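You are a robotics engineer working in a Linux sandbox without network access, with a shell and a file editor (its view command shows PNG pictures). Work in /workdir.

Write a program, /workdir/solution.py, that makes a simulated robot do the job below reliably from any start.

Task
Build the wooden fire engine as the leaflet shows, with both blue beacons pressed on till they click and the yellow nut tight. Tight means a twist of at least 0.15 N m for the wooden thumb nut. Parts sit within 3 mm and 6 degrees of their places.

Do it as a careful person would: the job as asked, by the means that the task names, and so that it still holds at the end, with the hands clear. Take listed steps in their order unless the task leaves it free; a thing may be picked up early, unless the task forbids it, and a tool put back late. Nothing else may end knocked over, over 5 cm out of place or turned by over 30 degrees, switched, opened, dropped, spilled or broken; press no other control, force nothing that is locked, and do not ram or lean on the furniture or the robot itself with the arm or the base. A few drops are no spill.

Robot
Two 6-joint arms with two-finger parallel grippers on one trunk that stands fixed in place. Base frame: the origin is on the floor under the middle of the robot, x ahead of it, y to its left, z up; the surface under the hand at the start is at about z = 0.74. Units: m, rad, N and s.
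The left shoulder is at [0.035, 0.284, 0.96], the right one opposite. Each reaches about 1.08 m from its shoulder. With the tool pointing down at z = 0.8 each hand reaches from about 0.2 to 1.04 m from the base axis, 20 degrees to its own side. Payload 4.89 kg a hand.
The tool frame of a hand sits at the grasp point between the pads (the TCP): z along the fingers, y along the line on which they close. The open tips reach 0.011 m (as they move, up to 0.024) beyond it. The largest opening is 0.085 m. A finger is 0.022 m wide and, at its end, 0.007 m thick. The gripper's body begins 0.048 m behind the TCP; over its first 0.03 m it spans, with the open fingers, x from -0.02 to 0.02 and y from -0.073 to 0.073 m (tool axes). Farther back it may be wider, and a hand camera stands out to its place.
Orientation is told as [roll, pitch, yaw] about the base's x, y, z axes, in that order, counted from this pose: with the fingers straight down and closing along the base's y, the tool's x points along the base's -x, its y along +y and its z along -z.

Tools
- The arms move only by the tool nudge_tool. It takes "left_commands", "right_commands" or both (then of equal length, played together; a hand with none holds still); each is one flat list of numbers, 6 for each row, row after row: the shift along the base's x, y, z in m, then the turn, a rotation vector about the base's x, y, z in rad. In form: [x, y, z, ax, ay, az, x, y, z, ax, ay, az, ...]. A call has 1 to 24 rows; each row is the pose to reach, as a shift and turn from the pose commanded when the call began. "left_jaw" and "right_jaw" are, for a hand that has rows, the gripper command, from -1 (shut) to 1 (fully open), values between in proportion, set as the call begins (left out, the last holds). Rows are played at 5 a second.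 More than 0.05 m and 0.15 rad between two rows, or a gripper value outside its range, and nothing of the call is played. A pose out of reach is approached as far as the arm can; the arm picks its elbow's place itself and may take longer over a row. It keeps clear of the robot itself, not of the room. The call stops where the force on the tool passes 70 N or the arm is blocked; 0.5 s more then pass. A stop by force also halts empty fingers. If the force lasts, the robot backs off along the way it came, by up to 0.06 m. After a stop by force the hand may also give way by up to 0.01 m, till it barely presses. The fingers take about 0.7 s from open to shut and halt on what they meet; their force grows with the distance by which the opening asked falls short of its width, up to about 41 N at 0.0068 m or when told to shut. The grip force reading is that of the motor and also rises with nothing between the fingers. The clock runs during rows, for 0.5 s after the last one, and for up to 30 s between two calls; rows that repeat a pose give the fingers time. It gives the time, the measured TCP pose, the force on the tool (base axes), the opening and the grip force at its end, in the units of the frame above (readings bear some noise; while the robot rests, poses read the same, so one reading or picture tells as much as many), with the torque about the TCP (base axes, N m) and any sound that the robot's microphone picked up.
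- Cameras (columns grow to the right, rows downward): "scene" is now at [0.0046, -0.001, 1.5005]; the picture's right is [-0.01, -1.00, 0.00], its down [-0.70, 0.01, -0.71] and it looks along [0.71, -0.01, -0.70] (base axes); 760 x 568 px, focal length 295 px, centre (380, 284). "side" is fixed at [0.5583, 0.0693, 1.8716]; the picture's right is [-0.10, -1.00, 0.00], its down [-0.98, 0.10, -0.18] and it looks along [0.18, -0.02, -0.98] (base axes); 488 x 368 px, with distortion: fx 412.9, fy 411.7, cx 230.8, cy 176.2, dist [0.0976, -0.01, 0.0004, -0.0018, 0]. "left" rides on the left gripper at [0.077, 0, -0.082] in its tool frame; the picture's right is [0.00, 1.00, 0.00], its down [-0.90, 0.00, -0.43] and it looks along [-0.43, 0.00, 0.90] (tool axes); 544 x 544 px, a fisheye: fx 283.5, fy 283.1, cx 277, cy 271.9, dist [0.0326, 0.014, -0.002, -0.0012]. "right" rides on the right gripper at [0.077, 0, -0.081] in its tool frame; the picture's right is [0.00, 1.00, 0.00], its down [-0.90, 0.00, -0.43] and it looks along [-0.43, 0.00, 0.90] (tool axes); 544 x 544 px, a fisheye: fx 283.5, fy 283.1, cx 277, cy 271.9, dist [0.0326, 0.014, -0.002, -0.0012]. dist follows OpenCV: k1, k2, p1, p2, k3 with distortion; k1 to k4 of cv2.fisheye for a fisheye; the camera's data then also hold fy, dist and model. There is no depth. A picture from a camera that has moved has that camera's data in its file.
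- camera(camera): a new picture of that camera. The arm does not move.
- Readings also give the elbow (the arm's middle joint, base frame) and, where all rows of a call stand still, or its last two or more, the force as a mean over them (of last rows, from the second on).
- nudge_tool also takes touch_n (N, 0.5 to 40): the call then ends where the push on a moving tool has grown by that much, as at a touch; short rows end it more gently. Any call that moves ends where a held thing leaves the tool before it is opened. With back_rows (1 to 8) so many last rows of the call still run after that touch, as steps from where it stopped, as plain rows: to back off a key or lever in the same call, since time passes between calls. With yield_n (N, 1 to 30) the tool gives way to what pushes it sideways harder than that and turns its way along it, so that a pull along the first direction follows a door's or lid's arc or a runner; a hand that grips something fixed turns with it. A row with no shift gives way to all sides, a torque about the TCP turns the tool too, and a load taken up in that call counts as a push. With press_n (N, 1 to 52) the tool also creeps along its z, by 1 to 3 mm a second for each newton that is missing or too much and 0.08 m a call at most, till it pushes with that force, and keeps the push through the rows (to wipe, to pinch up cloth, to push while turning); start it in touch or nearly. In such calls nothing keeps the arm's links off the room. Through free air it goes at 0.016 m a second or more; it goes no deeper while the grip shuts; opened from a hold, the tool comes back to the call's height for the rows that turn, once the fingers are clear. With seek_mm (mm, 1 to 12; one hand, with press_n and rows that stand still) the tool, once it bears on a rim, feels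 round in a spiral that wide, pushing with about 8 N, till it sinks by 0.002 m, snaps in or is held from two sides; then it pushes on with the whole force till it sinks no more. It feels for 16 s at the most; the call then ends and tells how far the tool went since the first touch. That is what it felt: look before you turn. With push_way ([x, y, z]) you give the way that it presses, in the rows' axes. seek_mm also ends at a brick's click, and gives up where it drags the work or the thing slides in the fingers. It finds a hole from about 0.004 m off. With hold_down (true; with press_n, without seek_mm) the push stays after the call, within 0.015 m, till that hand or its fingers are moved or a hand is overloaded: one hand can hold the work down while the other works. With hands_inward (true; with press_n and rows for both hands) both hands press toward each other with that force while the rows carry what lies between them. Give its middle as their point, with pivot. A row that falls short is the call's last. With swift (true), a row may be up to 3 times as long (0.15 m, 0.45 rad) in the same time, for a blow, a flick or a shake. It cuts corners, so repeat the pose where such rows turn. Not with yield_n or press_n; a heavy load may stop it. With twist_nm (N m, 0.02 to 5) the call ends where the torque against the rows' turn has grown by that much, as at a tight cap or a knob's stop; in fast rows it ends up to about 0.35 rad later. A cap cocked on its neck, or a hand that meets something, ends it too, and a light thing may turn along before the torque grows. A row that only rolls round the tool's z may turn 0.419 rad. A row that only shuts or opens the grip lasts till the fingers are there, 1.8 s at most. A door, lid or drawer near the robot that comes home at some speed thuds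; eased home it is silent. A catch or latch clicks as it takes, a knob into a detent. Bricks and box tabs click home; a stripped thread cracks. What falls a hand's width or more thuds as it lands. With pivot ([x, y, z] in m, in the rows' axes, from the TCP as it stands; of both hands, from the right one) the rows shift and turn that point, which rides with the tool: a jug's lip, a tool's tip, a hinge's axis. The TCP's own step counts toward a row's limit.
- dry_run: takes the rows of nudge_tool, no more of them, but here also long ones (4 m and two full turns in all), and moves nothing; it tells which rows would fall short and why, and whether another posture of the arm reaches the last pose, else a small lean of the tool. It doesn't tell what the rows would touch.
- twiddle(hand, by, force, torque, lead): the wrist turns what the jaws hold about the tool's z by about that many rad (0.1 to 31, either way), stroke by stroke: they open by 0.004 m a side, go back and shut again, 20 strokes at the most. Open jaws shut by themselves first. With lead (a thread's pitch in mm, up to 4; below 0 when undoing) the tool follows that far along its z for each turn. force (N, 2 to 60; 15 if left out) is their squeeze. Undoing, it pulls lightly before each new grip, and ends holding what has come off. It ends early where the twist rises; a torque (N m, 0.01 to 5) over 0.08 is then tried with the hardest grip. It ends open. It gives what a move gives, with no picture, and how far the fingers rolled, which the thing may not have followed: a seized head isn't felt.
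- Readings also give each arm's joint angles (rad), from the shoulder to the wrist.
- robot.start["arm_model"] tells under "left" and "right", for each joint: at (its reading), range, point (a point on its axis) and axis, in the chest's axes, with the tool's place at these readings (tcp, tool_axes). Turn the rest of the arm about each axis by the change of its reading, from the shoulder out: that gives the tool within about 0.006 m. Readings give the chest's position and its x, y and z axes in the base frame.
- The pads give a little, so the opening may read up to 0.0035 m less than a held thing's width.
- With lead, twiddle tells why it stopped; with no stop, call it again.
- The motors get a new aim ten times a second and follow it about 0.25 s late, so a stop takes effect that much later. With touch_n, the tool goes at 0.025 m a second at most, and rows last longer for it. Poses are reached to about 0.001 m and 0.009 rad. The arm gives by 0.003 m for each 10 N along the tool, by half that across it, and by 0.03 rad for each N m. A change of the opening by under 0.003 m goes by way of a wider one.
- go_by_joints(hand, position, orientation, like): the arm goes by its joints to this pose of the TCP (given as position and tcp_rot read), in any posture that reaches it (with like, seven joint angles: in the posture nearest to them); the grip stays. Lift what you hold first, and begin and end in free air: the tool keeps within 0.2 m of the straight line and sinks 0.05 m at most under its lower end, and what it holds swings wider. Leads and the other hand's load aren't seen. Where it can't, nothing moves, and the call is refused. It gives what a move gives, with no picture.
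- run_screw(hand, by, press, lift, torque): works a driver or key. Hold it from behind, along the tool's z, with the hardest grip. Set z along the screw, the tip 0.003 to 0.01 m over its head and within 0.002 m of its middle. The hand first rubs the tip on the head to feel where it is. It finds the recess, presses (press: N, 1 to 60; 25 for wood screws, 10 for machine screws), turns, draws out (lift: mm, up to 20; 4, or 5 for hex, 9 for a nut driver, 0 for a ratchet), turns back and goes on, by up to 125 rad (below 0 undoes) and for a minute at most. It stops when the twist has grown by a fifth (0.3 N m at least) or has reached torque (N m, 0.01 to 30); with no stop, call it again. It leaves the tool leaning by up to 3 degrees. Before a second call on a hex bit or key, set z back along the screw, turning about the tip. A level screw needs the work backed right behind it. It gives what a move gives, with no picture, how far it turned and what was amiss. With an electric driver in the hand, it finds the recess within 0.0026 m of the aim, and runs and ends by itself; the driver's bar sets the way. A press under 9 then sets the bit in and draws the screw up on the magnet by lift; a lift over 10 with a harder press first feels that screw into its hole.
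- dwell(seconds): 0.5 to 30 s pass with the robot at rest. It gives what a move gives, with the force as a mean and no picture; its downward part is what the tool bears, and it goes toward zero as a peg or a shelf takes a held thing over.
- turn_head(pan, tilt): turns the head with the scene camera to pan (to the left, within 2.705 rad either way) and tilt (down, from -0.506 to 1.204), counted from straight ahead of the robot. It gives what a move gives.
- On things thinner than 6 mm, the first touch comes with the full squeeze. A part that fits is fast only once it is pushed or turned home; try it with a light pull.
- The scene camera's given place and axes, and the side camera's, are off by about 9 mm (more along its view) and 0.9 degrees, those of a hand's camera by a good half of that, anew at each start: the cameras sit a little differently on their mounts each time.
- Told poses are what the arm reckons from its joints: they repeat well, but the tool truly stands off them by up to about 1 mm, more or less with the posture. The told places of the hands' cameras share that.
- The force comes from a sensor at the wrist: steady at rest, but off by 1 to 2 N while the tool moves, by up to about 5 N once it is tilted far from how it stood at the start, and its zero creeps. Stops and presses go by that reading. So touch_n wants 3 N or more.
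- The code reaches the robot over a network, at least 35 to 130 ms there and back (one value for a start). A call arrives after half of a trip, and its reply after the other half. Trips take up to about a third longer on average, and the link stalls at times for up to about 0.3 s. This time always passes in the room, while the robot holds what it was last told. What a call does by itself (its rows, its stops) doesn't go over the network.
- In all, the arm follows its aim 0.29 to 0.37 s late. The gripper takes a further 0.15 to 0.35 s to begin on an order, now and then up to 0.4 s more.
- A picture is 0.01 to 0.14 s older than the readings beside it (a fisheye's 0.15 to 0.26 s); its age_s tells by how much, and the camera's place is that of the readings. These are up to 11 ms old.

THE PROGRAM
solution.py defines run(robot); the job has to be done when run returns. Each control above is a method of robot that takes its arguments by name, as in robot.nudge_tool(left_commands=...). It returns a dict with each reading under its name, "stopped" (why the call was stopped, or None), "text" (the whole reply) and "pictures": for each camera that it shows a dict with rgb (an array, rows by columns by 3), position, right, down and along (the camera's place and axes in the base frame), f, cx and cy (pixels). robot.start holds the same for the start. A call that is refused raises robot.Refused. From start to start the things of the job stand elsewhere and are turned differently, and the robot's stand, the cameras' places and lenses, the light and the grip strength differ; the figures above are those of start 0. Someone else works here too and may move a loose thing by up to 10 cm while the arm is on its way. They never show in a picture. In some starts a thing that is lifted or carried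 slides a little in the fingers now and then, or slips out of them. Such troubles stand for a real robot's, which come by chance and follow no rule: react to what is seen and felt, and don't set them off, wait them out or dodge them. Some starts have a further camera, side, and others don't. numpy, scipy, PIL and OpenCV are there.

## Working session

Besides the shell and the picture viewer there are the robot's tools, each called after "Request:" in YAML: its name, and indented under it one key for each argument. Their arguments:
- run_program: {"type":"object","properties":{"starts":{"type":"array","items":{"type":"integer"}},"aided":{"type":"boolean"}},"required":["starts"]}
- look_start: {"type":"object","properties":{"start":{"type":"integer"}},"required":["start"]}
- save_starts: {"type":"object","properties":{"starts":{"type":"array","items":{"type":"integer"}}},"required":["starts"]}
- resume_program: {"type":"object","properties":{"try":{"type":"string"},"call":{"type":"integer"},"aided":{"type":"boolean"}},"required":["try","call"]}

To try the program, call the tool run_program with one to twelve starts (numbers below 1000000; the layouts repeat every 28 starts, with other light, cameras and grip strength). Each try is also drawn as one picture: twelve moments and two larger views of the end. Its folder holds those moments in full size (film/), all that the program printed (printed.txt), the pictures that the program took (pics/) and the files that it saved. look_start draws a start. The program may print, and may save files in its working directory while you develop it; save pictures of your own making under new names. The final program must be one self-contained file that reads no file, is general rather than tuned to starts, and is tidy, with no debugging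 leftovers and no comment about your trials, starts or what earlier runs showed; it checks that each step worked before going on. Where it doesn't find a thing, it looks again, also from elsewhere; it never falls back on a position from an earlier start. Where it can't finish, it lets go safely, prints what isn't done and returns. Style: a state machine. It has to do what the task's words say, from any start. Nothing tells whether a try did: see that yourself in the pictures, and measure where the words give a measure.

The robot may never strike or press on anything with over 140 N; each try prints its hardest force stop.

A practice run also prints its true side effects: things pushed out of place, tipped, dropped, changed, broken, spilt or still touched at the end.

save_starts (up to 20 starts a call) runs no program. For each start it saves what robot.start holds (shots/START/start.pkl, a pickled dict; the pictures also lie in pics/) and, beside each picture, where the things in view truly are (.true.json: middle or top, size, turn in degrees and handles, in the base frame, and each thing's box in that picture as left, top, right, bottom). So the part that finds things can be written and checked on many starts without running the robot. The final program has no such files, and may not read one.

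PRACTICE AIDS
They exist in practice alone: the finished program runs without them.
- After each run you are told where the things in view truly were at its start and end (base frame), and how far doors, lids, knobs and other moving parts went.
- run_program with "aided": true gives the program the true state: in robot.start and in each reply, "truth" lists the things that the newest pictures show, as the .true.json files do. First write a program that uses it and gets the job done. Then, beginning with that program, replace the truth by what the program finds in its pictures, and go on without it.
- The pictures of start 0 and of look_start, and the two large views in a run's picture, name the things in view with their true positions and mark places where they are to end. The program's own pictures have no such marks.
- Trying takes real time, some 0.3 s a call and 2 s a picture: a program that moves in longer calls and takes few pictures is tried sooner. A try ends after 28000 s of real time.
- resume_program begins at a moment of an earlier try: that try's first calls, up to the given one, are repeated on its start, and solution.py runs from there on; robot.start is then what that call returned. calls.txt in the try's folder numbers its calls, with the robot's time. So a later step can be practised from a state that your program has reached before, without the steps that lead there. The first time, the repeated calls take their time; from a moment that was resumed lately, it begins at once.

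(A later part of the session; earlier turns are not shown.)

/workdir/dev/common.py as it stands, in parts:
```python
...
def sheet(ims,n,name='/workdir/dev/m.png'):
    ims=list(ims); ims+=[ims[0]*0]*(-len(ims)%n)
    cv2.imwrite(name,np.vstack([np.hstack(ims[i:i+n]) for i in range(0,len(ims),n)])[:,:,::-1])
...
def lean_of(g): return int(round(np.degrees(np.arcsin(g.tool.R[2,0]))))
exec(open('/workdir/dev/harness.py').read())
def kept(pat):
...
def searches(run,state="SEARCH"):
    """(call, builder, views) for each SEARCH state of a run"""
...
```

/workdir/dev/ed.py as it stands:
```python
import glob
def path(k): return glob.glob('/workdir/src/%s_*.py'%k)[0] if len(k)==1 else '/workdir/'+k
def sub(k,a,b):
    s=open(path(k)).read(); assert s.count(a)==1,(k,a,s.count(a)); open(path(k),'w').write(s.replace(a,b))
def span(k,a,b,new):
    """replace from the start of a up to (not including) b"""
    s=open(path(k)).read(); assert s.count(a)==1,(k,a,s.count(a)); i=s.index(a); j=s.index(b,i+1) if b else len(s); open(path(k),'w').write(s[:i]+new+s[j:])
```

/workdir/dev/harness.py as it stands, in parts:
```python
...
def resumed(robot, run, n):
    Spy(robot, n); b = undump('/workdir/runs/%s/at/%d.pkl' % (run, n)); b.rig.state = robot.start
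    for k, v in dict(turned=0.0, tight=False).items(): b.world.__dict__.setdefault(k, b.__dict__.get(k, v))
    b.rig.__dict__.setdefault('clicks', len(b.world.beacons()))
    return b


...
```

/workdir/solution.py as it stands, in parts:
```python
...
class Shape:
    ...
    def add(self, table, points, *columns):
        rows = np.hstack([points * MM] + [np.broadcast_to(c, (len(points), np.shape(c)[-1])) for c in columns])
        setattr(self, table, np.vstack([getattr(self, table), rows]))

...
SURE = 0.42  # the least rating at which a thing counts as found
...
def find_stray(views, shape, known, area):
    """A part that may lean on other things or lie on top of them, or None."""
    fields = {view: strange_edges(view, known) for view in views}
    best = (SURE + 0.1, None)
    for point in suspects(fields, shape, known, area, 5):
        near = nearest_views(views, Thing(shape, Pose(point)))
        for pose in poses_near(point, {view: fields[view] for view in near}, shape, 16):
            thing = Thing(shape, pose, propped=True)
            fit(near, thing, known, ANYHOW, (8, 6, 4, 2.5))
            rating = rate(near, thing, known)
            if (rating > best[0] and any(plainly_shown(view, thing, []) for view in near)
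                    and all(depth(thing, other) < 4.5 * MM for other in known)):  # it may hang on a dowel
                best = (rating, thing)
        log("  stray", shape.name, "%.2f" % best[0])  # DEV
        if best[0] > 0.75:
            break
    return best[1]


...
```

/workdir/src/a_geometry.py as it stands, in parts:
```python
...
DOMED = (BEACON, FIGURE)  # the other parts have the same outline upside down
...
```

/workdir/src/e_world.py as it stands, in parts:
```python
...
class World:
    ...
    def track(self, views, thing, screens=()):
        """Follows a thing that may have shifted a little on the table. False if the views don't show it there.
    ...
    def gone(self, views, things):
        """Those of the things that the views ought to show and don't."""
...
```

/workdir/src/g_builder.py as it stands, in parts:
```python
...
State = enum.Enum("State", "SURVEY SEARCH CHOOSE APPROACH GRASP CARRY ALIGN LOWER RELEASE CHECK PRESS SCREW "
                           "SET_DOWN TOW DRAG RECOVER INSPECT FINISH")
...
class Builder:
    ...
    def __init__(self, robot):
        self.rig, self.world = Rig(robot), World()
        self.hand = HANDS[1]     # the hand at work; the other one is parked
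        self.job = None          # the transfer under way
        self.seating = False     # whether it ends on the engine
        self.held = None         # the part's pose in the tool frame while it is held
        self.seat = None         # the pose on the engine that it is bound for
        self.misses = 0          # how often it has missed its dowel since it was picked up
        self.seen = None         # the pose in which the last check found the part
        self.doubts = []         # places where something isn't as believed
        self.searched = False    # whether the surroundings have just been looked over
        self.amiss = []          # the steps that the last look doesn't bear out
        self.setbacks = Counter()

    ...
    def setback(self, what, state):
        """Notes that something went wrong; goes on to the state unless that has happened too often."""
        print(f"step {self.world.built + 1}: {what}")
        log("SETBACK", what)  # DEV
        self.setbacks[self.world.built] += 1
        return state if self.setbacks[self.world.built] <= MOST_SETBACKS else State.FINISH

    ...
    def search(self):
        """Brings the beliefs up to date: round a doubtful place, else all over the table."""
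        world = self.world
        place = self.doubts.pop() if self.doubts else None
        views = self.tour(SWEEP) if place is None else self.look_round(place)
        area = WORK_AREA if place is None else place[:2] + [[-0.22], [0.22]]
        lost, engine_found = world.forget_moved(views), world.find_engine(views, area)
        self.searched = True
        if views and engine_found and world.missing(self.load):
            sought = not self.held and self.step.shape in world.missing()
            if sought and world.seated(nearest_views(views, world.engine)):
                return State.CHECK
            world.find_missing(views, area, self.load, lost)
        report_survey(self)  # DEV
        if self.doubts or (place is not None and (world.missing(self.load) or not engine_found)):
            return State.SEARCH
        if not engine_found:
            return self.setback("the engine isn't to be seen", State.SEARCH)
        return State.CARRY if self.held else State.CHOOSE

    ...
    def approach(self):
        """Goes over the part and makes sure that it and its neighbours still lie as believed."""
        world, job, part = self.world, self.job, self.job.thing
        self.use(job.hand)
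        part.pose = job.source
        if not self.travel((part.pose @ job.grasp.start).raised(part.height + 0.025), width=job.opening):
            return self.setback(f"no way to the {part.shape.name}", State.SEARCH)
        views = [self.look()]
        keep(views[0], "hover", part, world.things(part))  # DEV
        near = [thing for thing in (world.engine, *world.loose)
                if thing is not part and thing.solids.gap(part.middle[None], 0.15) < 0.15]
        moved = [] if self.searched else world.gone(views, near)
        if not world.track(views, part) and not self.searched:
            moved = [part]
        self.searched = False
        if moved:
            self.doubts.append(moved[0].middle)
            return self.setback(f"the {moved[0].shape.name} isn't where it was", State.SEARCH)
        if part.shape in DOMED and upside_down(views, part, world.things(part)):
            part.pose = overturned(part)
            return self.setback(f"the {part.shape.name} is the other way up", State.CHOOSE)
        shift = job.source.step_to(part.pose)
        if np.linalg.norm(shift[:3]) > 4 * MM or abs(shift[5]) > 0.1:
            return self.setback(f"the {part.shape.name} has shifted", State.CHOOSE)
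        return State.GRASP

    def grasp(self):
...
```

View /workdir/dev/m.png

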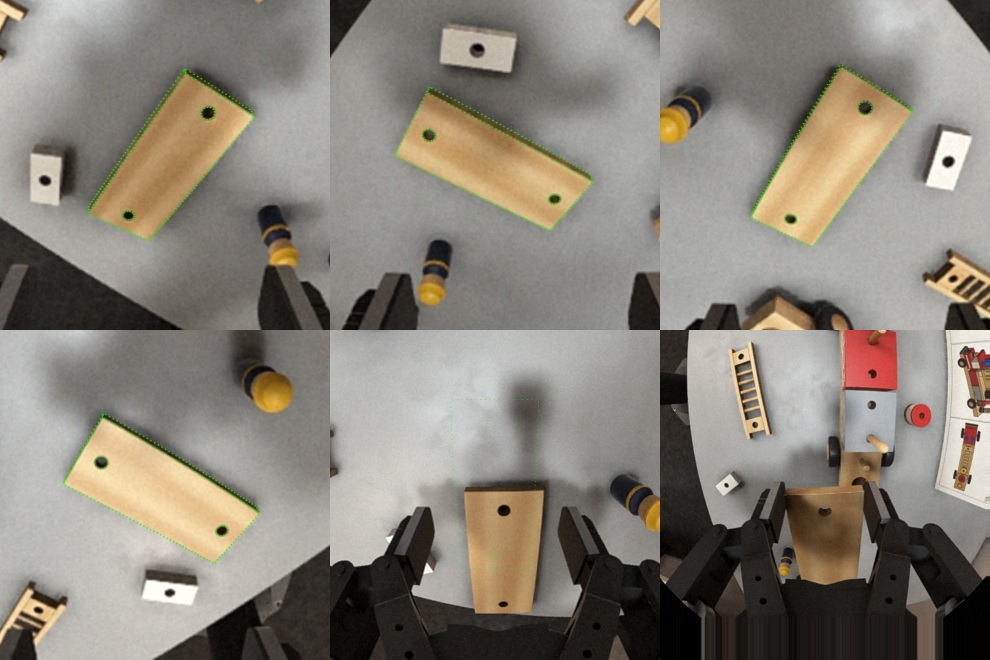

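```bash
cd /workdir/dev; export OMP_NUM_THREADS=1; python - <<'E'
from ed import *
sub('g',"        self.searched = False    # whether the surroundings have just been looked over\n","        self.examined = []       # doubtful places that have been looked over since the last grasp\n")
sub('g',"        self.searched = True\n","")
span('g',"        moved = [] if self.searched else world.gone(views, near)","        if part.shape in DOMED and",'''        unseen = world.gone(views, near) + ([] if world.track(views, part) else [part])
        moved = [thing for thing in unseen
                 if all(np.linalg.norm(thing.middle - place) > 0.01 for place in self.examined)]
        if moved:
            self.examined += [thing.middle for thing in moved]
            self.doubts.append(moved[-1].middle)
            return self.setback(f"the {moved[-1].shape.name} isn't where it was", State.SEARCH)
''')
sub('g','''            return self.setback(f"the {part.shape.name} has shifted", State.CHOOSE)
''','''            return self.setback(f"the {part.shape.name} has shifted", State.CHOOSE)
        self.examined = []
''')
sub('dev/harness.py',"    b.rig.__dict__.setdefault(","    b.__dict__.setdefault('examined', [])\n    b.rig.__dict__.setdefault(")
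E
cd ..; grep -n searched src/*.py; ./lg 043_start262 14 | cut -c1-200 | grep -v "^missing" | sed -n 1,110p | grep -v " track \(fire\|engine\)"
```

```text
== CHOOSE step 14
JOB hose reel right spot cost 4.4 lean/cant [-4.99 4. ] tool [1.26 2.92 38.67] twist 0 open 0.050 slide [0. 0. 0.] goal [0.74 -0.08 0.74]
SETBACK the hose reel has to be moved on the table first
== APPROACH step 14
#890 2031.5 r rows18 {'right_jaw': 0.176} [0.9581 -0.1557 0.8297] [0.071 -0.087 -0.009] M [0.75 -0.3 0.14] w 0.0499 0.1 
#891 camera right
 track hose reel [0. -0.05] [0. 0. 0.27 0. 0. -0. ]
SETBACK the hose reel isn't where it was
== SEARCH step 14
#892 2037.0 r rows22 [0.9373 -0.1355 0.9295] [0.178 -0.004 -1.433] F [1.1 -0.8 0.3] w 0.0499 0.0 
#893 2039.9 r rows11 [0.9223 -0.1192 0.9295] [0.244 0.051 -2.372] M [0.31 -0.75 0.27] w 0.0499 0.0 
#894 camera right
#895 2044.8 r rows21 [0.9199 -0.1204 0.9297] [0.0 -0.196 -0.787] M [0.71 -0.81 0.15] w 0.0499 0.1 
#896 camera right
#897 2049.0 r rows17 [0.9206 -0.189 0.9298] [0.0 -0.202 0.784] M [0.46 -0.05 0.33] w 0.0499 0.1 
#898 camera right
#899 2053.6 r rows19 [0.9221 -0.1898 0.9296] [-0.244 0.054 2.377] M [1.06 -0.23 -0.11] w 0.0499 0.0 
#900 camera right
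 track hose reel [0.86 0.81] [-0.16 -0.14 0.19 0. -0.01 0. ]
== CHOOSE step 14
JOB hose reel right spot cost 4.7 lean/cant [-4.99 4. ] tool [1.26 2.92 38.67] twist 0 open 0.050 slide [0. 0. 0.] goal [0.74 -0.08 0.74]
SETBACK the hose reel has to be moved on the table first
== APPROACH step 14
#901 2068.6 r rows22 {'right_jaw': 0.176} [0.9493 -0.1649 0.9302] [-0.047 -0.124 0.599] F [-0.1 -0.4 1.0] w 0.0499 0.0 
#902 2072.8 r rows18 {'right_jaw': 0.176} [0.9577 -0.1556 0.8286] [0.07 -0.087 -0.005] M [0.63 -0.63 0.47] w 0.0499 0.0 
#903 camera right
 track hose reel [0. -0.05] [0. 0. 0.07 0. 0. 0. ]
== GRASP step 14
#904 2074.2 r rows3 [0.9577 -0.1569 0.8196] [0.07 -0.087 -0.005] M [0.65 -0.37 0.25] w 0.0499 0.1 
#905 2078.1 r rows16 {'touch_n': 4} [0.9573 -0.1556 0.7786] [0.07 -0.087 -0.005] M [1.26 -0.15 0.23] w 0.0499 0.0 
#906 2079.8 r rows5 [0.9575 -0.1567 0.7785] [0.07 -0.087 -0.005] M [0.97 -0.42 0.16] w 0.0499 0.0 
#907 2082.0 r rows5 {'right_jaw': -1.0} [0.9575 -0.1567 0.7787] [0.07 -0.087 -0.011] M [0.82 -0.42 0.38] w 0.0313 33.8 
#908 2084.1 r rows7 [0.9571 -0.1558 0.8035] [0.07 -0.087 -0.011] M [0.48 -0.69 -0.24] w 0.0313 33.4 
 weight 0.4
== SET_DOWN step 14
#909 2088.3 r rows17 [0.7429 -0.0809 0.8167] [0.075 -0.091 0.016] M [0.97 -0.11 0.13] w 0.0 27.3 stopped in row 17 (right hand): the held thing left the tool; the commanded {'heard': 'thud'}
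== RECOVER step 14
#910 2090.1 r rows6 {'right_jaw': 0.176} [0.7426 -0.0809 0.8469] [0.075 -0.091 0.016] M [0.78 -0.76 0.1] w 0.0504 0.0 
SETBACK the hose reel slipped out of the fingers
== SEARCH step 14
#911 2094.8 r rows20 [0.743 -0.0307 0.9302] [0.0 -0.199 -1.574] M [0.28 -0.64 0.5] w 0.0504 0.0 
#912 camera right
#913 2099.0 r rows17 [0.693 -0.0812 0.9293] [-0.004 -0.204 0.002] M [0.34 -0.45 -0.09] w 0.0504 0.0 
#914 camera right
#915 2103.2 r rows17 [0.7427 -0.1297 0.9307] [0.0 -0.197 1.569] M [0.66 -0.75 0.34] w 0.0504 0.1 
#916 camera right
#917 2107.4 r rows17 [0.7924 -0.0813 0.9298] [-0.002 -0.199 -3.138] M [0.26 -0.47 0.92] w 0.0504 0.0 
#918 camera right
 on seat hose reel [1.19 0.89 0.83 -0.26 3.84 0.1 ] [0.31 0.01]
 suspect [906.9 -68.9 852. ] 2.52
 suspect [890.9 -4.9 796. ] 2.52
 suspect [890.9 -28.9 804. ] 2.51
 suspect [906.9 -84.9 828. ] 2.46
 suspect [930.9 -84.9 812. ] 2.44
 suspect [890.9 -4.9 820. ] 2.35
 stray hose reel 0.52
 stray hose reel 0.52
 stray hose reel 0.52
 stray hose reel 0.52
 stray hose reel 0.52
 stray hose reel 0.52
== SEARCH step 14
#919 2119.9 r rows22 [0.7664 -0.435 0.9865] [0.007 -0.038 0.604] F [0.2 0.0 0.6] w 0.0504 0.1 
#920 2122.1 r rows8 [0.7607 -0.5192 0.9997] [0.0 -0.004 -0.002] M [0.24 -0.57 0.24] w 0.0504 0.1 
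#921 camera right
#922 2125.5 r rows13 [0.7798 -0.3005 0.9901] [0.0 0.003 -1.098] M [0.58 -0.41 0.2] w 0.0504 0.1 
#923 camera right
#924 2129.3 r rows15 [0.7999 -0.1008 0.9999] [-0.005 0.002 0.197] M [0.36 -0.43 0.38] w 0.0504 0.0 
#925 camera right
#926 2133.1 r rows15 [0.8598 -0.2402 0.9898] [0.004 -0.003 1.571] M [0.64 -0.53 0.54] w 0.0504 0.1 
#927 camera right
#928 2137.2 r rows17 [0.8798 -0.0801 0.9997] [-0.072 0.29 2.892] M [1.16 -0.82 0.04] w 0.0504 0.1 
#929 camera right
#930 2140.2 r rows11 [0.9596 -0.32 0.9996] [-0.124 0.331 2.779] M [1.05 -1.13 -0.43] w 0.0504 0.1 
#931 camera right
#932 2143.2 r rows11 [0.9697 -0.5601 1.0] [-0.187 0.299 2.568] M [1.19 -0.96 -0.3] w 0.0504 0.2 
#933 camera right
#934 2148.3 r rows22 [0.5409 -0.5045 1.0719] [-0.016 0.024 0.23] F [1.1 -0.6 0.5] w 0.0504 0.1 
#935 2150.0 r rows5 [0.4999 -0.5007 1.0808] [-0.002 -0.002 0.002] M [0.34 -0.76 0.21] w 0.0504 0.1 
#936 2152.9 l rows11 [0.7601 0.5196 0.9999] [-0.005 -0.002 0.0] M [-0.51 -0.56 0.12] w 0.0265 0.0 
#937 camera left
#938 2156.3 l rows13 [0.7802 0.2998 0.9906] [0.005 0.002 1.099] M [-0.81 -0.54 -0.26] w 0.0265 0.0 
#939 camera left
#940 2160.0 l rows15 [0.8001 0.0995 0.9988] [-0.002 0.0 -0.197] M [-0.74 -0.55 0.08] w 0.0265 0.0 
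#941 camera left
#942 2163.8 l rows15 [0.8604 0.24 0.9898] [-0.002 -0.002 -1.571] M [-0.85 -0.27 0.19] w 0.0265 0.1 
#943 camera left
#944 2167.9 l rows17 [0.88 0.0798 1.0] [0.078 0.293 -2.89] M [0.38 -0.98 0.45] w 0.0265 0.1 
#945 camera left
#946 2170.9 l rows11 [0.96 0.3203 1.0006] [0.122 0.328 -2.778] M [0.29 -0.93 0.51] w 0.0265 0.1 
#947 camera left
#948 2173.7 l rows10 [0.9697 0.56 0.999] [0.185 0.299 -2.571] M [0.4 -0.8 0.67] w 0.0265 0.1 
#949 camera left
 on seat hose reel [0.25 -1.12 1.56 1.55 1.61 0.03] [0.31 0. ]
 suspect [912. -12. 836.] 2.47
 suspect [920. -52. 868.] 2.47
 suspect [904. -84. 820.] 2.33
 suspect [880. -36. 828.] 2.32
 suspect [920. -28. 804.] 2.29
 suspect [912. -84. 796.] 2.26
 stray hose reel 0.56
 stray hose reel 0.56
 stray hose reel 0.56
```

```bash
cd /workdir; for f in runs/0[234]*/log.txt; do awk -v f=${f:5:12} '/^  stray/{l=$0; next} l!=""{ if (l !~ /0.52$/) print f, l; l=""}' $f; done | uniq -c | awk '{printf "%s;  ", $0} END {print ""}' | sed 's/  */ /g'; cd dev; export OMP_NUM_THREADS=1; cat > t7.py <<'E'
from common import *
ims=[]
for n,b,V in [s for s in searches('043_start262') if 909<s[0]<912]:
    ims+=[cv2.resize(v.rgb,(450,450)) for v in V]
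sheet(ims,2)
E
python t7.py
```

```text
 1 027_start164 stray water tank 0.88; 1 027_start164 stray ladder rest 0.81; 1 027_start164 stray turntable ring 0.55; 1 027_start164 stray turntable ring 0.76; 1 027_start165 stray locker 0.82; 1 027_start187 stray deck board 0.86; 1 031_start212 stray nut 0.82; 1 031_start212 stray nut 0.81; 1 031_start212 stray nut 0.78; 1 041_start246 stray cab roof 0.92; 1 042_start246 stray cab roof 0.91; 1 043_start256 stray turntable ring 0.60; 1 043_start256 stray turntable ring 0.73; 1 043_start257 stray ladder rest 0.75; 1 043_start257 stray hose reel 0.68; 1 043_start259 stray water tank 0.88; 1 043_start261 stray cab roof 0.85; 1 043_start262 stray turntable ring 0.66; 1 043_start262 stray turntable ring 0.84; 1 043_start262 stray hose reel 0.56; 1 043_start263 stray turntable ring 0.54; 1 045_start256 stray turntable ring 0.77; 
```

View /workdir/dev/m.png

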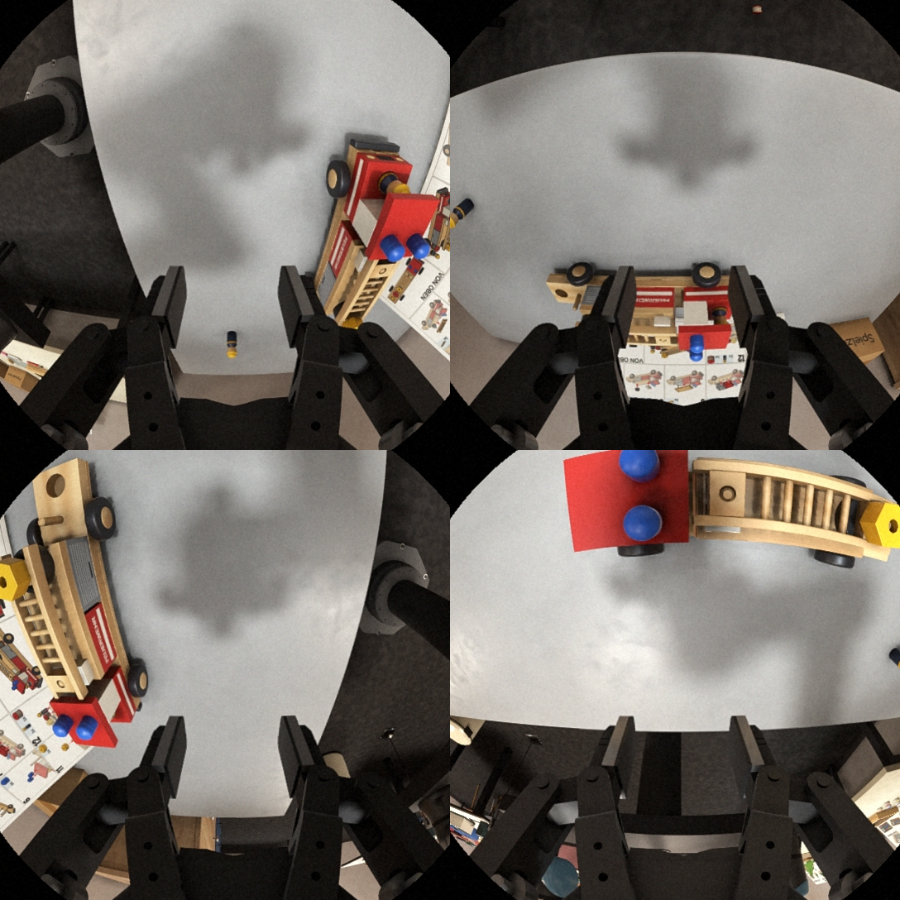

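```bash
cd /workdir/dev; export OMP_NUM_THREADS=1; python - <<'E'
from ed import *
sub('c',"best = (SURE + 0.1, None)","best = (SURE + 0.2, None)")
E
cd ..; ./mk final; awk 'length>120{print FILENAME": "FNR}' solution.py; grep -n "DEV\|log(\|BRIEF\|keep(\|report_\|truth\|open(" solution.py; python -m pyflakes solution.py 2>&1 | head; python - <<'E'
import ast,builtins,symtable
src=open('/workdir/solution.py').read()
top=symtable.symtable(src,'s','exec'); G={s.get_name() for s in top.get_symbols() if s.is_assigned() or s.is_imported() or s.is_namespace()}
used=set()
def walk(t):
    for s in t.get_symbols():
        if s.is_referenced() and (s.is_global() or t is top):
            used.add(s.get_name())
            if s.get_name() not in G and not hasattr(builtins,s.get_name()): print('undefined',s.get_name(),t.get_name())
        if t.get_type()=='function' and s.is_local() and not s.is_referenced() and not s.is_parameter() and s.get_name()!='_' and not any(s.get_name() in c.get_identifiers() for c in t.get_children()): print('unused local',s.get_name(),t.get_name())
    for c in t.get_children(): walk(c)
walk(top); print('unused globals',G-used)
import re
for m in set(re.findall(r'    def (\w+)',src)):
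    if len(re.findall(r'\b'+m+r'\b',src))<2 and m.upper() not in src and not m.startswith('__'): print('unused method',m)
E
wc -l solution.py; cp solution.py old/final_0910.py; cp -r src old/src_0910
```

```text
843:    r, g, b = cv2.split(np.log(rgb / tint + 10))
1089:        score[shown] += scale ** 2 * np.log(1 + 20 * colour * np.tanh(edges / 4))
1165:            evidence += weight * np.log(sample(smoothed(view), pixels)[..., 1].mean(1) + 10) @ (-1, 1, 1, -1)
python3.13: No module named pyflakes
unused local key genexpr
unused local low prism
unused local y printed
unused local told adjust
unused local rolls attitudes
unused local score poses_near
unused local furthest grasps
unused local p strains
unused local R strains
unused local starts plan_transfer
unused local tools plan_transfer
unused local to_rim plan_drag
unused local spots plan_drag
unused local z route
unused local across lookout
unused local margin spots
unused local part inspect
unused globals {'run'}
2402 solution.py
```

Request:
run_program:
  starts: [300,301,302,303,304,305,306,307,308,309]

```text
start 300: the program ran to its end; ended at 1680 s after 771 calls; force stops 0; side effects: none; picture: runs/046_start300/film.png
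truly, at the start (base frame, m): fire engine chassis middle [0.865, -0.119, 0.808], turned -90.0 degrees; cab block middle [0.718, 0.149, 0.753], turned -15.0 degrees; cab wall middle [1.054, 0.154, 0.759], turned 32.0 degrees; cab roof middle [0.823, 0.142, 0.745], turned 178.0 degrees; firefighter figure middle [0.927, -0.082, 0.77], turned -139.0 degrees; firefighter figure middle [0.737, 0.047, 0.77], turned 129.0 degrees; water tank block middle [0.958, -0.161, 0.758], turned -104.0 degrees; locker block middle [0.724, -0.398, 0.758], turned 151.0 degrees; deck board middle [0.886, -0.485, 0.745], turned 78.0 degrees; ladder rest middle [0.93, 0.124, 0.747], turned -122.0 degrees; turntable ring middle [0.943, -0.283, 0.747], turned 74.0 degrees; toy ladder middle [0.703, -0.111, 0.746], turned 14.0 degrees; hose reel middle [0.722, -0.534, 0.753], turned -3.0 degrees; blue beacon middle [0.77, 0.227, 0.75], turned 158.0 degrees; blue beacon middle [0.791, -0.043, 0.75], turned -101.0 degrees; wooden thumb nut middle [0.696, 0.251, 0.748], turned -69.0 degrees
truly, at the end (base frame, m): fire engine chassis middle [0.865, -0.117, 0.808], turned -90.0 degrees; cab block middle [0.866, -0.009, 0.789], turned -90.0 degrees; cab wall middle [0.865, -0.029, 0.821], turned 90.0 degrees; cab roof middle [0.866, -0.019, 0.845], turned -90.0 degrees; firefighter figure middle [0.865, -0.252, 0.792], turned -50.0 degrees; firefighter figure middle [0.866, 0.006, 0.806], turned 129.0 degrees; water tank block middle [0.865, -0.092, 0.794], turned -90.0 degrees; locker block middle [0.864, -0.16, 0.794], turned 90.0 degrees; deck board middle [0.865, -0.126, 0.817], turned 90.0 degrees; ladder rest middle [0.865, -0.075, 0.829], turned 89.0 degrees; turntable ring middle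 [0.864, -0.178, 0.829], turned 44.0 degrees; toy ladder middle [0.864, -0.126, 0.842], turned 90.0 degrees; hose reel middle [0.865, -0.216, 0.789], turned -4.0 degrees; blue beacon middle [0.849, -0.029, 0.862], turned 144.0 degrees; blue beacon middle [0.881, -0.029, 0.862], turned -86.0 degrees; wooden thumb nut middle [0.865, -0.178, 0.856], turned -113.0 degrees
step 1: the cab block slipped out of the fingers
step 1: the cab block slipped out of the fingers
step 3: the cab wall has to be moved on the table first
The fire engine is built.

start 301: the program ran to its end; ended at 1629 s after 727 calls; force stops 0; side effects: none; picture: runs/046_start301/film.png
truly, at the start (base frame, m): fire engine chassis middle [0.865, -0.12, 0.808], turned -90.0 degrees; cab block middle [0.646, 0.163, 0.753], turned 33.0 degrees; cab wall middle [0.927, 0.302, 0.759], turned -140.0 degrees; cab roof middle [0.889, 0.128, 0.745], turned -82.0 degrees; firefighter figure middle [0.857, 0.225, 0.77], turned 145.0 degrees; firefighter figure middle [0.886, -0.527, 0.77], turned 8.0 degrees; water tank block middle [0.766, -0.143, 0.758], turned 177.0 degrees; locker block middle [0.647, -0.324, 0.758], turned -97.0 degrees; deck board middle [0.674, -0.514, 0.745], turned 56.0 degrees; ladder rest middle [0.765, 0.23, 0.747], turned -22.0 degrees; turntable ring middle [0.853, -0.381, 0.747], turned -24.0 degrees; toy ladder middle [0.642, -0.05, 0.746], turned -102.0 degrees; hose reel middle [0.722, -0.246, 0.753], turned 114.0 degrees; blue beacon middle [0.928, 0.035, 0.75], turned 145.0 degrees; blue beacon middle [0.809, 0.086, 0.75], turned -163.0 degrees; wooden thumb nut middle [0.958, -0.165, 0.748], turned 77.0 degrees
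truly, at the end (base frame, m): fire engine chassis middle [0.863, -0.116, 0.808], turned -91.0 degrees; cab block middle [0.864, -0.009, 0.789], turned -91.0 degrees; cab wall middle [0.864, -0.029, 0.821], turned 89.0 degrees; cab roof middle [0.864, -0.018, 0.845], turned -91.0 degrees; firefighter figure middle [0.865, 0.007, 0.806], turned 143.0 degrees; firefighter figure middle [0.862, -0.25, 0.792], turned 53.0 degrees; water tank block middle [0.864, -0.091, 0.794], turned 89.0 degrees; locker block middle [0.862, -0.16, 0.794], turned -91.0 degrees; deck board middle [0.863, -0.126, 0.817], turned 89.0 degrees; ladder rest middle [0.863, -0.074, 0.829], turned -91.0 degrees; turntable ring middle [0.863, -0.178, 0.829], turned -23.0 degrees; toy ladder middle [0.863, -0.126, 0.842], turned -91.0 degrees; hose reel middle [0.863, -0.216, 0.789], turned 112.0 degrees; blue beacon middle [0.848, -0.028, 0.862], turned -141.0 degrees; blue beacon middle [0.88, -0.029, 0.862], turned -161.0 degrees; wooden thumb nut middle [0.863, -0.178, 0.856], turned 8.0 degrees
step 9: the deck board isn't where it was
The fire engine is built.

start 302: the program ran to its end; ended at 1546 s after 699 calls; force stops 0; side effects: none; picture: runs/046_start302/film.png
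truly, at the start (base frame, m): fire engine chassis middle [0.865, 0.03, 0.808], turned -90.0 degrees; cab block middle [0.969, 0.115, 0.753], turned -41.0 degrees; cab wall middle [0.779, 0.018, 0.759], turned 134.0 degrees; cab roof middle [0.766, 0.187, 0.745], turned -66.0 degrees; firefighter figure middle [0.958, 0.218, 0.77], turned -38.0 degrees; firefighter figure middle [0.658, -0.076, 0.77], turned 74.0 degrees; water tank block middle [0.868, -0.412, 0.758], turned -13.0 degrees; locker block middle [0.749, -0.301, 0.758], turned 62.0 degrees; deck board middle [0.939, -0.274, 0.745], turned 177.0 degrees; ladder rest middle [0.783, -0.063, 0.747], turned 9.0 degrees; turntable ring middle [0.856, -0.172, 0.747], turned 148.0 degrees; toy ladder middle [0.692, -0.209, 0.746], turned -4.0 degrees; hose reel middle [0.693, -0.022, 0.753], turned -12.0 degrees; blue beacon middle [0.809, 0.382, 0.75], turned -159.0 degrees; blue beacon middle [0.871, 0.366, 0.75], turned -45.0 degrees; wooden thumb nut middle [1.002, 0.389, 0.748], turned 159.0 degrees
truly, at the end (base frame, m): fire engine chassis middle [0.864, 0.032, 0.808], turned -90.0 degrees; cab block middle [0.865, 0.14, 0.789], turned -90.0 degrees; cab wall middle [0.865, 0.119, 0.821], turned 90.0 degrees; cab roof middle [0.864, 0.131, 0.845], turned -90.0 degrees; firefighter figure middle [0.864, -0.102, 0.792], turned -38.0 degrees; firefighter figure middle [0.865, 0.155, 0.806], turned 74.0 degrees; water tank block middle [0.865, 0.057, 0.794], turned -90.0 degrees; locker block middle [0.864, -0.011, 0.794], turned 90.0 degrees; deck board middle [0.864, 0.023, 0.817], turned -90.0 degrees; ladder rest middle [0.864, 0.075, 0.829], turned -90.0 degrees; turntable ring middle [0.865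, -0.029, 0.829], turned 156.0 degrees; toy ladder middle [0.865, 0.023, 0.842], turned -90.0 degrees; hose reel middle [0.864, -0.067, 0.789], turned -23.0 degrees; blue beacon middle [0.849, 0.12, 0.862], turned -159.0 degrees; blue beacon middle [0.881, 0.12, 0.862], turned -45.0 degrees; wooden thumb nut middle [0.864, -0.029, 0.856], turned -173.0 degrees
The fire engine is built.

start 303: the program ran to its end; ended at 1557 s after 695 calls; force stops 0; side effects: none; picture: runs/046_start303/film.png
truly, at the start (base frame, m): fire engine chassis middle [0.863, 0.104, 0.808], turned -92.0 degrees; cab block middle [0.987, 0.396, 0.753], turned -45.0 degrees; cab wall middle [0.89, 0.433, 0.759], turned 82.0 degrees; cab roof middle [0.667, 0.438, 0.745], turned -136.0 degrees; firefighter figure middle [0.975, 0.13, 0.77], turned -66.0 degrees; firefighter figure middle [0.611, 0.126, 0.77], turned -51.0 degrees; water tank block middle [0.964, 0.023, 0.758], turned 74.0 degrees; locker block middle [0.8, -0.168, 0.758], turned 85.0 degrees; deck board middle [0.917, -0.25, 0.745], turned 62.0 degrees; ladder rest middle [0.648, 0.277, 0.747], turned -68.0 degrees; turntable ring middle [0.81, 0.091, 0.747], turned -79.0 degrees; toy ladder middle [0.658, -0.051, 0.746], turned -117.0 degrees; hose reel middle [0.767, -0.256, 0.753], turned 42.0 degrees; blue beacon middle [0.753, 0.052, 0.75], turned 157.0 degrees; blue beacon middle [0.803, 0.345, 0.75], turned 142.0 degrees; wooden thumb nut middle [0.683, 0.186, 0.748], turned 62.0 degrees
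truly, at the end (base frame, m): fire engine chassis middle [0.864, 0.11, 0.808], turned -91.0 degrees; cab block middle [0.868, 0.217, 0.789], turned -92.0 degrees; cab wall middle [0.866, 0.197, 0.821], turned 88.0 degrees; cab roof middle [0.867, 0.208, 0.845], turned -92.0 degrees; firefighter figure middle [0.861, -0.024, 0.792], turned -112.0 degrees; firefighter figure middle [0.867, 0.233, 0.806], turned -53.0 degrees; water tank block middle [0.865, 0.135, 0.794], turned 89.0 degrees; locker block middle [0.863, 0.066, 0.794], turned 88.0 degrees; deck board middle [0.864, 0.1, 0.817], turned 88.0 degrees; ladder rest middle [0.866, 0.153, 0.829], turned -92.0 degrees; turntable ring middle [0.863, 0.049, 0.829], turned -80.0 degrees; toy ladder middle [0.865, 0.101, 0.842], turned -92.0 degrees; hose reel middle [0.862, 0.011, 0.789], turned 40.0 degrees; blue beacon middle [0.851, 0.198, 0.862], turned 156.0 degrees; blue beacon middle [0.883, 0.197, 0.862], turned 141.0 degrees; wooden thumb nut middle [0.863, 0.048, 0.856], turned 68.0 degrees
The fire engine is built.

start 304: the program ran to its end; ended at 1717 s after 770 calls; force stops 0; side effects: none; picture: runs/046_start304/film.png
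truly, at the start (base frame, m): fire engine chassis middle [0.84, -0.055, 0.808], turned -88.0 degrees; cab block middle [0.745, -0.113, 0.753], turned -19.0 degrees; cab wall middle [0.728, 0.09, 0.759], turned 15.0 degrees; cab roof middle [0.925, 0.32, 0.745], turned -3.0 degrees; firefighter figure middle [0.666, 0.124, 0.77], turned 47.0 degrees; firefighter figure middle [0.971, 0.054, 0.77], turned -112.0 degrees; water tank block middle [0.927, -0.289, 0.758], turned 28.0 degrees; locker block middle [0.834, -0.433, 0.758], turned -22.0 degrees; deck board middle [0.752, -0.214, 0.745], turned 170.0 degrees; ladder rest middle [0.842, 0.443, 0.747], turned 77.0 degrees; turntable ring middle [0.633, -0.033, 0.747], turned 170.0 degrees; toy ladder middle [0.688, -0.309, 0.746], turned 177.0 degrees; hose reel middle [1.024, -0.429, 0.753], turned 169.0 degrees; blue beacon middle [0.77, 0.163, 0.75], turned 20.0 degrees; blue beacon middle [0.848, 0.288, 0.75], turned -127.0 degrees; wooden thumb nut middle [0.859, 0.136, 0.748], turned -98.0 degrees
truly, at the end (base frame, m): fire engine chassis middle [0.839, -0.052, 0.808], turned -89.0 degrees; cab block middle [0.837, 0.055, 0.789], turned -89.0 degrees; cab wall middle [0.837, 0.035, 0.821], turned 91.0 degrees; cab roof middle [0.837, 0.046, 0.845], turned -89.0 degrees; firefighter figure middle [0.837, 0.071, 0.806], turned 48.0 degrees; firefighter figure middle [0.841, -0.186, 0.792], turned -142.0 degrees; water tank block middle [0.839, -0.027, 0.794], turned 91.0 degrees; locker block middle [0.84, -0.096, 0.794], turned -89.0 degrees; deck board middle [0.839, -0.062, 0.817], turned 91.0 degrees; ladder rest middle [0.838, -0.01, 0.829], turned 91.0 degrees; turntable ring middle [0.841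, -0.114, 0.829], turned 170.0 degrees; toy ladder middle [0.839, -0.061, 0.842], turned 91.0 degrees; hose reel middle [0.841, -0.152, 0.789], turned -130.0 degrees; blue beacon middle [0.853, 0.035, 0.862], turned 23.0 degrees; blue beacon middle [0.821, 0.035, 0.862], turned -130.0 degrees; wooden thumb nut middle [0.84, -0.114, 0.856], turned -49.0 degrees
step 1: the cab block slipped out of the fingers
step 1: the cab block slipped out of the fingers
step 1: the cab block has to be moved on the table first
step 6: the beacon isn't where it was
The fire engine is built.

start 305: the program ran to its end; ended at 1643 s after 723 calls; force stops 0; side effects: none; picture: runs/046_start305/film.png
truly, at the start (base frame, m): fire engine chassis middle [0.865, -0.07, 0.808], turned -90.0 degrees; cab block middle [0.975, 0.004, 0.753], turned -89.0 degrees; cab wall middle [0.704, 0.281, 0.759], turned 16.0 degrees; cab roof middle [0.758, 0.085, 0.745], turned -7.0 degrees; firefighter figure middle [0.67, 0.147, 0.77], turned 175.0 degrees; firefighter figure middle [0.713, -0.22, 0.77], turned 28.0 degrees; water tank block middle [0.967, -0.24, 0.758], turned -69.0 degrees; locker block middle [0.945, -0.37, 0.758], turned 83.0 degrees; deck board middle [0.801, -0.453, 0.745], turned 66.0 degrees; ladder rest middle [0.993, 0.276, 0.747], turned -147.0 degrees; turntable ring middle [0.776, -0.228, 0.747], turned 174.0 degrees; toy ladder middle [0.735, -0.05, 0.746], turned 63.0 degrees; hose reel middle [0.739, -0.345, 0.753], turned -1.0 degrees; blue beacon middle [0.677, 0.193, 0.75], turned -4.0 degrees; blue beacon middle [0.627, -0.014, 0.75], turned -39.0 degrees; wooden thumb nut middle [0.923, 0.146, 0.748], turned -43.0 degrees
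truly, at the end (base frame, m): fire engine chassis middle [0.866, -0.068, 0.808], turned -89.0 degrees; cab block middle [0.864, 0.039, 0.789], turned -90.0 degrees; cab wall middle [0.865, 0.019, 0.821], turned 90.0 degrees; cab roof middle [0.865, 0.03, 0.845], turned -90.0 degrees; firefighter figure middle [0.864, 0.055, 0.806], turned 175.0 degrees; firefighter figure middle [0.868, -0.203, 0.792], turned 59.0 degrees; water tank block middle [0.865, -0.043, 0.794], turned 90.0 degrees; locker block middle [0.867, -0.111, 0.794], turned 91.0 degrees; deck board middle [0.865, -0.077, 0.817], turned 90.0 degrees; ladder rest middle [0.865, -0.025, 0.829], turned 93.0 degrees; turntable ring middle [0.867, -0.129, 0.829], turned 174.0 degrees; toy ladder middle [0.866, -0.077, 0.842], turned 90.0 degrees; hose reel middle [0.867, -0.168, 0.789], turned -1.0 degrees; blue beacon middle [0.849, 0.019, 0.862], turned -4.0 degrees; blue beacon middle [0.881, 0.02, 0.862], turned -66.0 degrees; wooden thumb nut middle [0.866, -0.13, 0.856], turned -49.0 degrees
step 1: the cab block has to be moved on the table first
step 5: the beacon isn't where it was
The fire engine is built.

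start 306: the program ran to its end; ended at 1634 s after 711 calls; force stops 0; side effects: none; picture: runs/046_start306/film.png
truly, at the start (base frame, m): fire engine chassis middle [0.865, 0.03, 0.808], turned -90.0 degrees; cab block middle [0.672, 0.134, 0.753], turned -165.0 degrees; cab wall middle [0.928, 0.456, 0.759], turned -74.0 degrees; cab roof middle [0.98, 0.341, 0.745], turned -17.0 degrees; firefighter figure middle [0.759, 0.447, 0.77], turned -151.0 degrees; firefighter figure middle [0.952, 0.043, 0.77], turned 158.0 degrees; water tank block middle [0.996, -0.268, 0.758], turned -123.0 degrees; locker block middle [0.768, -0.417, 0.758], turned 30.0 degrees; deck board middle [0.726, -0.076, 0.745], turned -13.0 degrees; ladder rest middle [0.707, 0.355, 0.747], turned 61.0 degrees; turntable ring middle [0.706, -0.22, 0.747], turned 167.0 degrees; toy ladder middle [0.778, 0.198, 0.746], turned 90.0 degrees; hose reel middle [0.729, 0.029, 0.753], turned -171.0 degrees; blue beacon middle [0.915, 0.263, 0.75], turned -26.0 degrees; blue beacon middle [0.699, 0.234, 0.75], turned 153.0 degrees; wooden thumb nut middle [0.936, 0.184, 0.748], turned -54.0 degrees
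truly, at the end (base frame, m): fire engine chassis middle [0.867, 0.029, 0.808], turned -89.0 degrees; cab block middle [0.866, 0.137, 0.789], turned -89.0 degrees; cab wall middle [0.866, 0.117, 0.821], turned -89.0 degrees; cab roof middle [0.866, 0.127, 0.845], turned -89.0 degrees; firefighter figure middle [0.865, 0.152, 0.806], turned -150.0 degrees; firefighter figure middle [0.868, -0.105, 0.792], turned 83.0 degrees; water tank block middle [0.867, 0.054, 0.794], turned -89.0 degrees; locker block middle [0.867, -0.014, 0.794], turned 90.0 degrees; deck board middle [0.867, 0.02, 0.817], turned 91.0 degrees; ladder rest middle [0.866, 0.071, 0.829], turned 91.0 degrees; turntable ring middle [0.867, -0.032, 0.829], turned 174.0 degrees; toy ladder middle [0.867, 0.019, 0.842], turned 91.0 degrees; hose reel middle [0.868, -0.07, 0.789], turned -170.0 degrees; blue beacon middle [0.849, 0.117, 0.862], turned -28.0 degrees; blue beacon middle [0.881, 0.117, 0.862], turned 155.0 degrees; wooden thumb nut middle [0.867, -0.032, 0.856], turned 9.0 degrees
The fire engine is built.

start 307: the program ran to its end; ended at 1577 s after 734 calls; force stops 0; side effects: none; picture: runs/046_start307/film.png
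truly, at the start (base frame, m): fire engine chassis middle [0.814, -0.041, 0.808], turned -75.0 degrees; cab block middle [1.006, 0.282, 0.753], turned 37.0 degrees; cab wall middle [0.876, 0.411, 0.759], turned 30.0 degrees; cab roof middle [0.833, 0.187, 0.745], turned 131.0 degrees; firefighter figure middle [0.647, 0.198, 0.77], turned -104.0 degrees; firefighter figure middle [0.751, -0.273, 0.77], turned 121.0 degrees; water tank block middle [0.681, -0.428, 0.758], turned -59.0 degrees; locker block middle [0.944, -0.144, 0.758], turned -47.0 degrees; deck board middle [0.912, -0.404, 0.745], turned -63.0 degrees; ladder rest middle [0.697, -0.048, 0.747], turned 58.0 degrees; turntable ring middle [0.688, -0.226, 0.747], turned 15.0 degrees; toy ladder middle [0.864, 0.048, 0.746], turned 78.0 degrees; hose reel middle [0.893, -0.232, 0.753], turned -102.0 degrees; blue beacon middle [0.881, 0.273, 0.75], turned -148.0 degrees; blue beacon middle [0.693, 0.135, 0.75], turned -31.0 degrees; wooden thumb nut middle [1.095, 0.281, 0.748], turned 40.0 degrees
truly, at the end (base frame, m): fire engine chassis middle [0.813, -0.034, 0.808], turned -73.0 degrees; cab block middle [0.781, 0.069, 0.789], turned -72.0 degrees; cab wall middle [0.787, 0.049, 0.821], turned 107.0 degrees; cab roof middle [0.784, 0.06, 0.845], turned -73.0 degrees; firefighter figure middle [0.776, 0.085, 0.806], turned -101.0 degrees; firefighter figure middle [0.852, -0.163, 0.792], turned 78.0 degrees; water tank block middle [0.805, -0.01, 0.794], turned -74.0 degrees; locker block middle [0.825, -0.076, 0.794], turned -73.0 degrees; deck board middle [0.816, -0.043, 0.817], turned -73.0 degrees; ladder rest middle [0.801, 0.007, 0.829], turned 107.0 degrees; turntable ring middle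 [0.831, -0.093, 0.829], turned 17.0 degrees; toy ladder middle [0.816, -0.043, 0.842], turned 107.0 degrees; hose reel middle [0.842, -0.129, 0.789], turned -95.0 degrees; blue beacon middle [0.772, 0.045, 0.862], turned -160.0 degrees; blue beacon middle [0.802, 0.054, 0.862], turned -28.0 degrees; wooden thumb nut middle [0.831, -0.093, 0.856], turned -42.0 degrees
step 12: the ladder has to be moved on the table first
step 13: the nut has to be moved on the table first
The fire engine is built.

start 308: the program ran to its end; ended at 1681 s after 745 calls; force stops 0; side effects: none; picture: runs/046_start308/film.png
truly, at the start (base frame, m): fire engine chassis middle [0.826, -0.006, 0.808], turned -92.0 degrees; cab block middle [0.798, 0.219, 0.753], turned 16.0 degrees; cab wall middle [0.992, -0.001, 0.759], turned 22.0 degrees; cab roof middle [0.943, 0.345, 0.745], turned 60.0 degrees; firefighter figure middle [0.907, 0.238, 0.77], turned -180.0 degrees; firefighter figure middle [0.616, -0.288, 0.77], turned -145.0 degrees; water tank block middle [0.88, -0.224, 0.758], turned 104.0 degrees; locker block middle [0.709, -0.073, 0.758], turned 101.0 degrees; deck board middle [0.893, -0.378, 0.745], turned 119.0 degrees; ladder rest middle [0.662, 0.087, 0.747], turned 54.0 degrees; turntable ring middle [0.794, -0.234, 0.747], turned 156.0 degrees; toy ladder middle [0.748, 0.062, 0.746], turned -107.0 degrees; hose reel middle [0.688, -0.207, 0.753], turned -169.0 degrees; blue beacon middle [0.762, 0.339, 0.75], turned 82.0 degrees; blue beacon middle [0.678, 0.369, 0.75], turned -94.0 degrees; wooden thumb nut middle [0.688, 0.282, 0.748], turned 163.0 degrees
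truly, at the end (base frame, m): fire engine chassis middle [0.827, -0.002, 0.808], turned -92.0 degrees; cab block middle [0.83, 0.105, 0.789], turned -92.0 degrees; cab wall middle [0.829, 0.085, 0.821], turned 88.0 degrees; cab roof middle [0.83, 0.096, 0.845], turned -92.0 degrees; firefighter figure middle [0.823, -0.137, 0.792], turned 178.0 degrees; firefighter figure middle [0.83, 0.121, 0.806], turned -146.0 degrees; water tank block middle [0.828, 0.022, 0.794], turned 88.0 degrees; locker block middle [0.826, -0.046, 0.794], turned 88.0 degrees; deck board middle [0.826, -0.012, 0.817], turned 88.0 degrees; ladder rest middle [0.829, 0.041, 0.829], turned 88.0 degrees; turntable ring middle [0.826, -0.064, 0.829], turned 155.0 degrees; toy ladder middle [0.827, -0.012, 0.842], turned -92.0 degrees; hose reel middle [0.824, -0.102, 0.789], turned -170.0 degrees; blue beacon middle [0.814, 0.086, 0.862], turned 81.0 degrees; blue beacon middle [0.846, 0.085, 0.862], turned -96.0 degrees; wooden thumb nut middle [0.825, -0.064, 0.856], turned 126.0 degrees
step 3: the cab wall has to be moved on the table first
step 12: the ladder has to be moved on the table first
The fire engine is built.

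start 309: the program ran to its end; ended at 2251 s after 928 calls; force stops 0; side effects: none; picture: runs/046_start309/film.png
truly, at the start (base frame, m): fire engine chassis middle [0.865, 0.08, 0.808], turned -90.0 degrees; cab block middle [0.808, 0.303, 0.753], turned -116.0 degrees; cab wall middle [0.696, 0.362, 0.759], turned -107.0 degrees; cab roof middle [0.815, 0.083, 0.745], turned 72.0 degrees; firefighter figure middle [0.694, 0.256, 0.77], turned 108.0 degrees; firefighter figure middle [0.965, -0.052, 0.77], turned 16.0 degrees; water tank block middle [0.939, -0.152, 0.758], turned 41.0 degrees; locker block middle [0.685, -0.128, 0.758], turned 7.0 degrees; deck board middle [0.67, -0.279, 0.745], turned 113.0 degrees; ladder rest middle [1.035, 0.462, 0.747], turned -178.0 degrees; turntable ring middle [0.93, -0.256, 0.747], turned -145.0 degrees; toy ladder middle [0.679, -0.023, 0.746], turned 13.0 degrees; hose reel middle [0.71, 0.167, 0.753], turned -1.0 degrees; blue beacon middle [0.778, 0.545, 0.75], turned -26.0 degrees; blue beacon middle [0.938, 0.245, 0.75], turned 145.0 degrees; wooden thumb nut middle [0.88, 0.487, 0.748], turned 21.0 degrees
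truly, at the end (base frame, m): fire engine chassis middle [0.865, 0.082, 0.808], turned -90.0 degrees; cab block middle [0.865, 0.189, 0.789], turned -90.0 degrees; cab wall middle [0.865, 0.169, 0.821], turned -90.0 degrees; cab roof middle [0.864, 0.18, 0.845], turned -90.0 degrees; firefighter figure middle [0.865, 0.205, 0.806], turned 108.0 degrees; firefighter figure middle [0.866, -0.052, 0.792], turned 78.0 degrees; water tank block middle [0.866, 0.106, 0.794], turned 90.0 degrees; locker block middle [0.866, 0.038, 0.794], turned 90.0 degrees; deck board middle [0.865, 0.073, 0.817], turned 90.0 degrees; ladder rest middle [0.865, 0.124, 0.829], turned -90.0 degrees; turntable ring middle [0.865, 0.021, 0.829], turned -145.0 degrees; toy ladder middle [0.865, 0.073, 0.842], turned 90.0 degrees; hose reel middle [0.866, -0.018, 0.789], turned 113.0 degrees; blue beacon middle [0.881, 0.169, 0.862], turned -24.0 degrees; blue beacon middle [0.849, 0.169, 0.862], turned 57.0 degrees; wooden thumb nut middle [0.865, 0.02, 0.856], turned -113.0 degrees
step 4: the cab roof has to be moved on the table first
step 8: the locker slipped out of the fingers
step 13: the nut slipped out of the fingers
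step 13: the nut has to be moved on the table first
step 13: the nut has to be moved on the table first
step 13: the nut is upside down
step 13: the nut has to be moved on the table first
step 13: the nut has to be moved on the table first
step 13: the nut has shifted
step 14: the hose reel slipped out of the fingers
step 14: the hose reel has to be moved on the table first
The fire engine is built.
```

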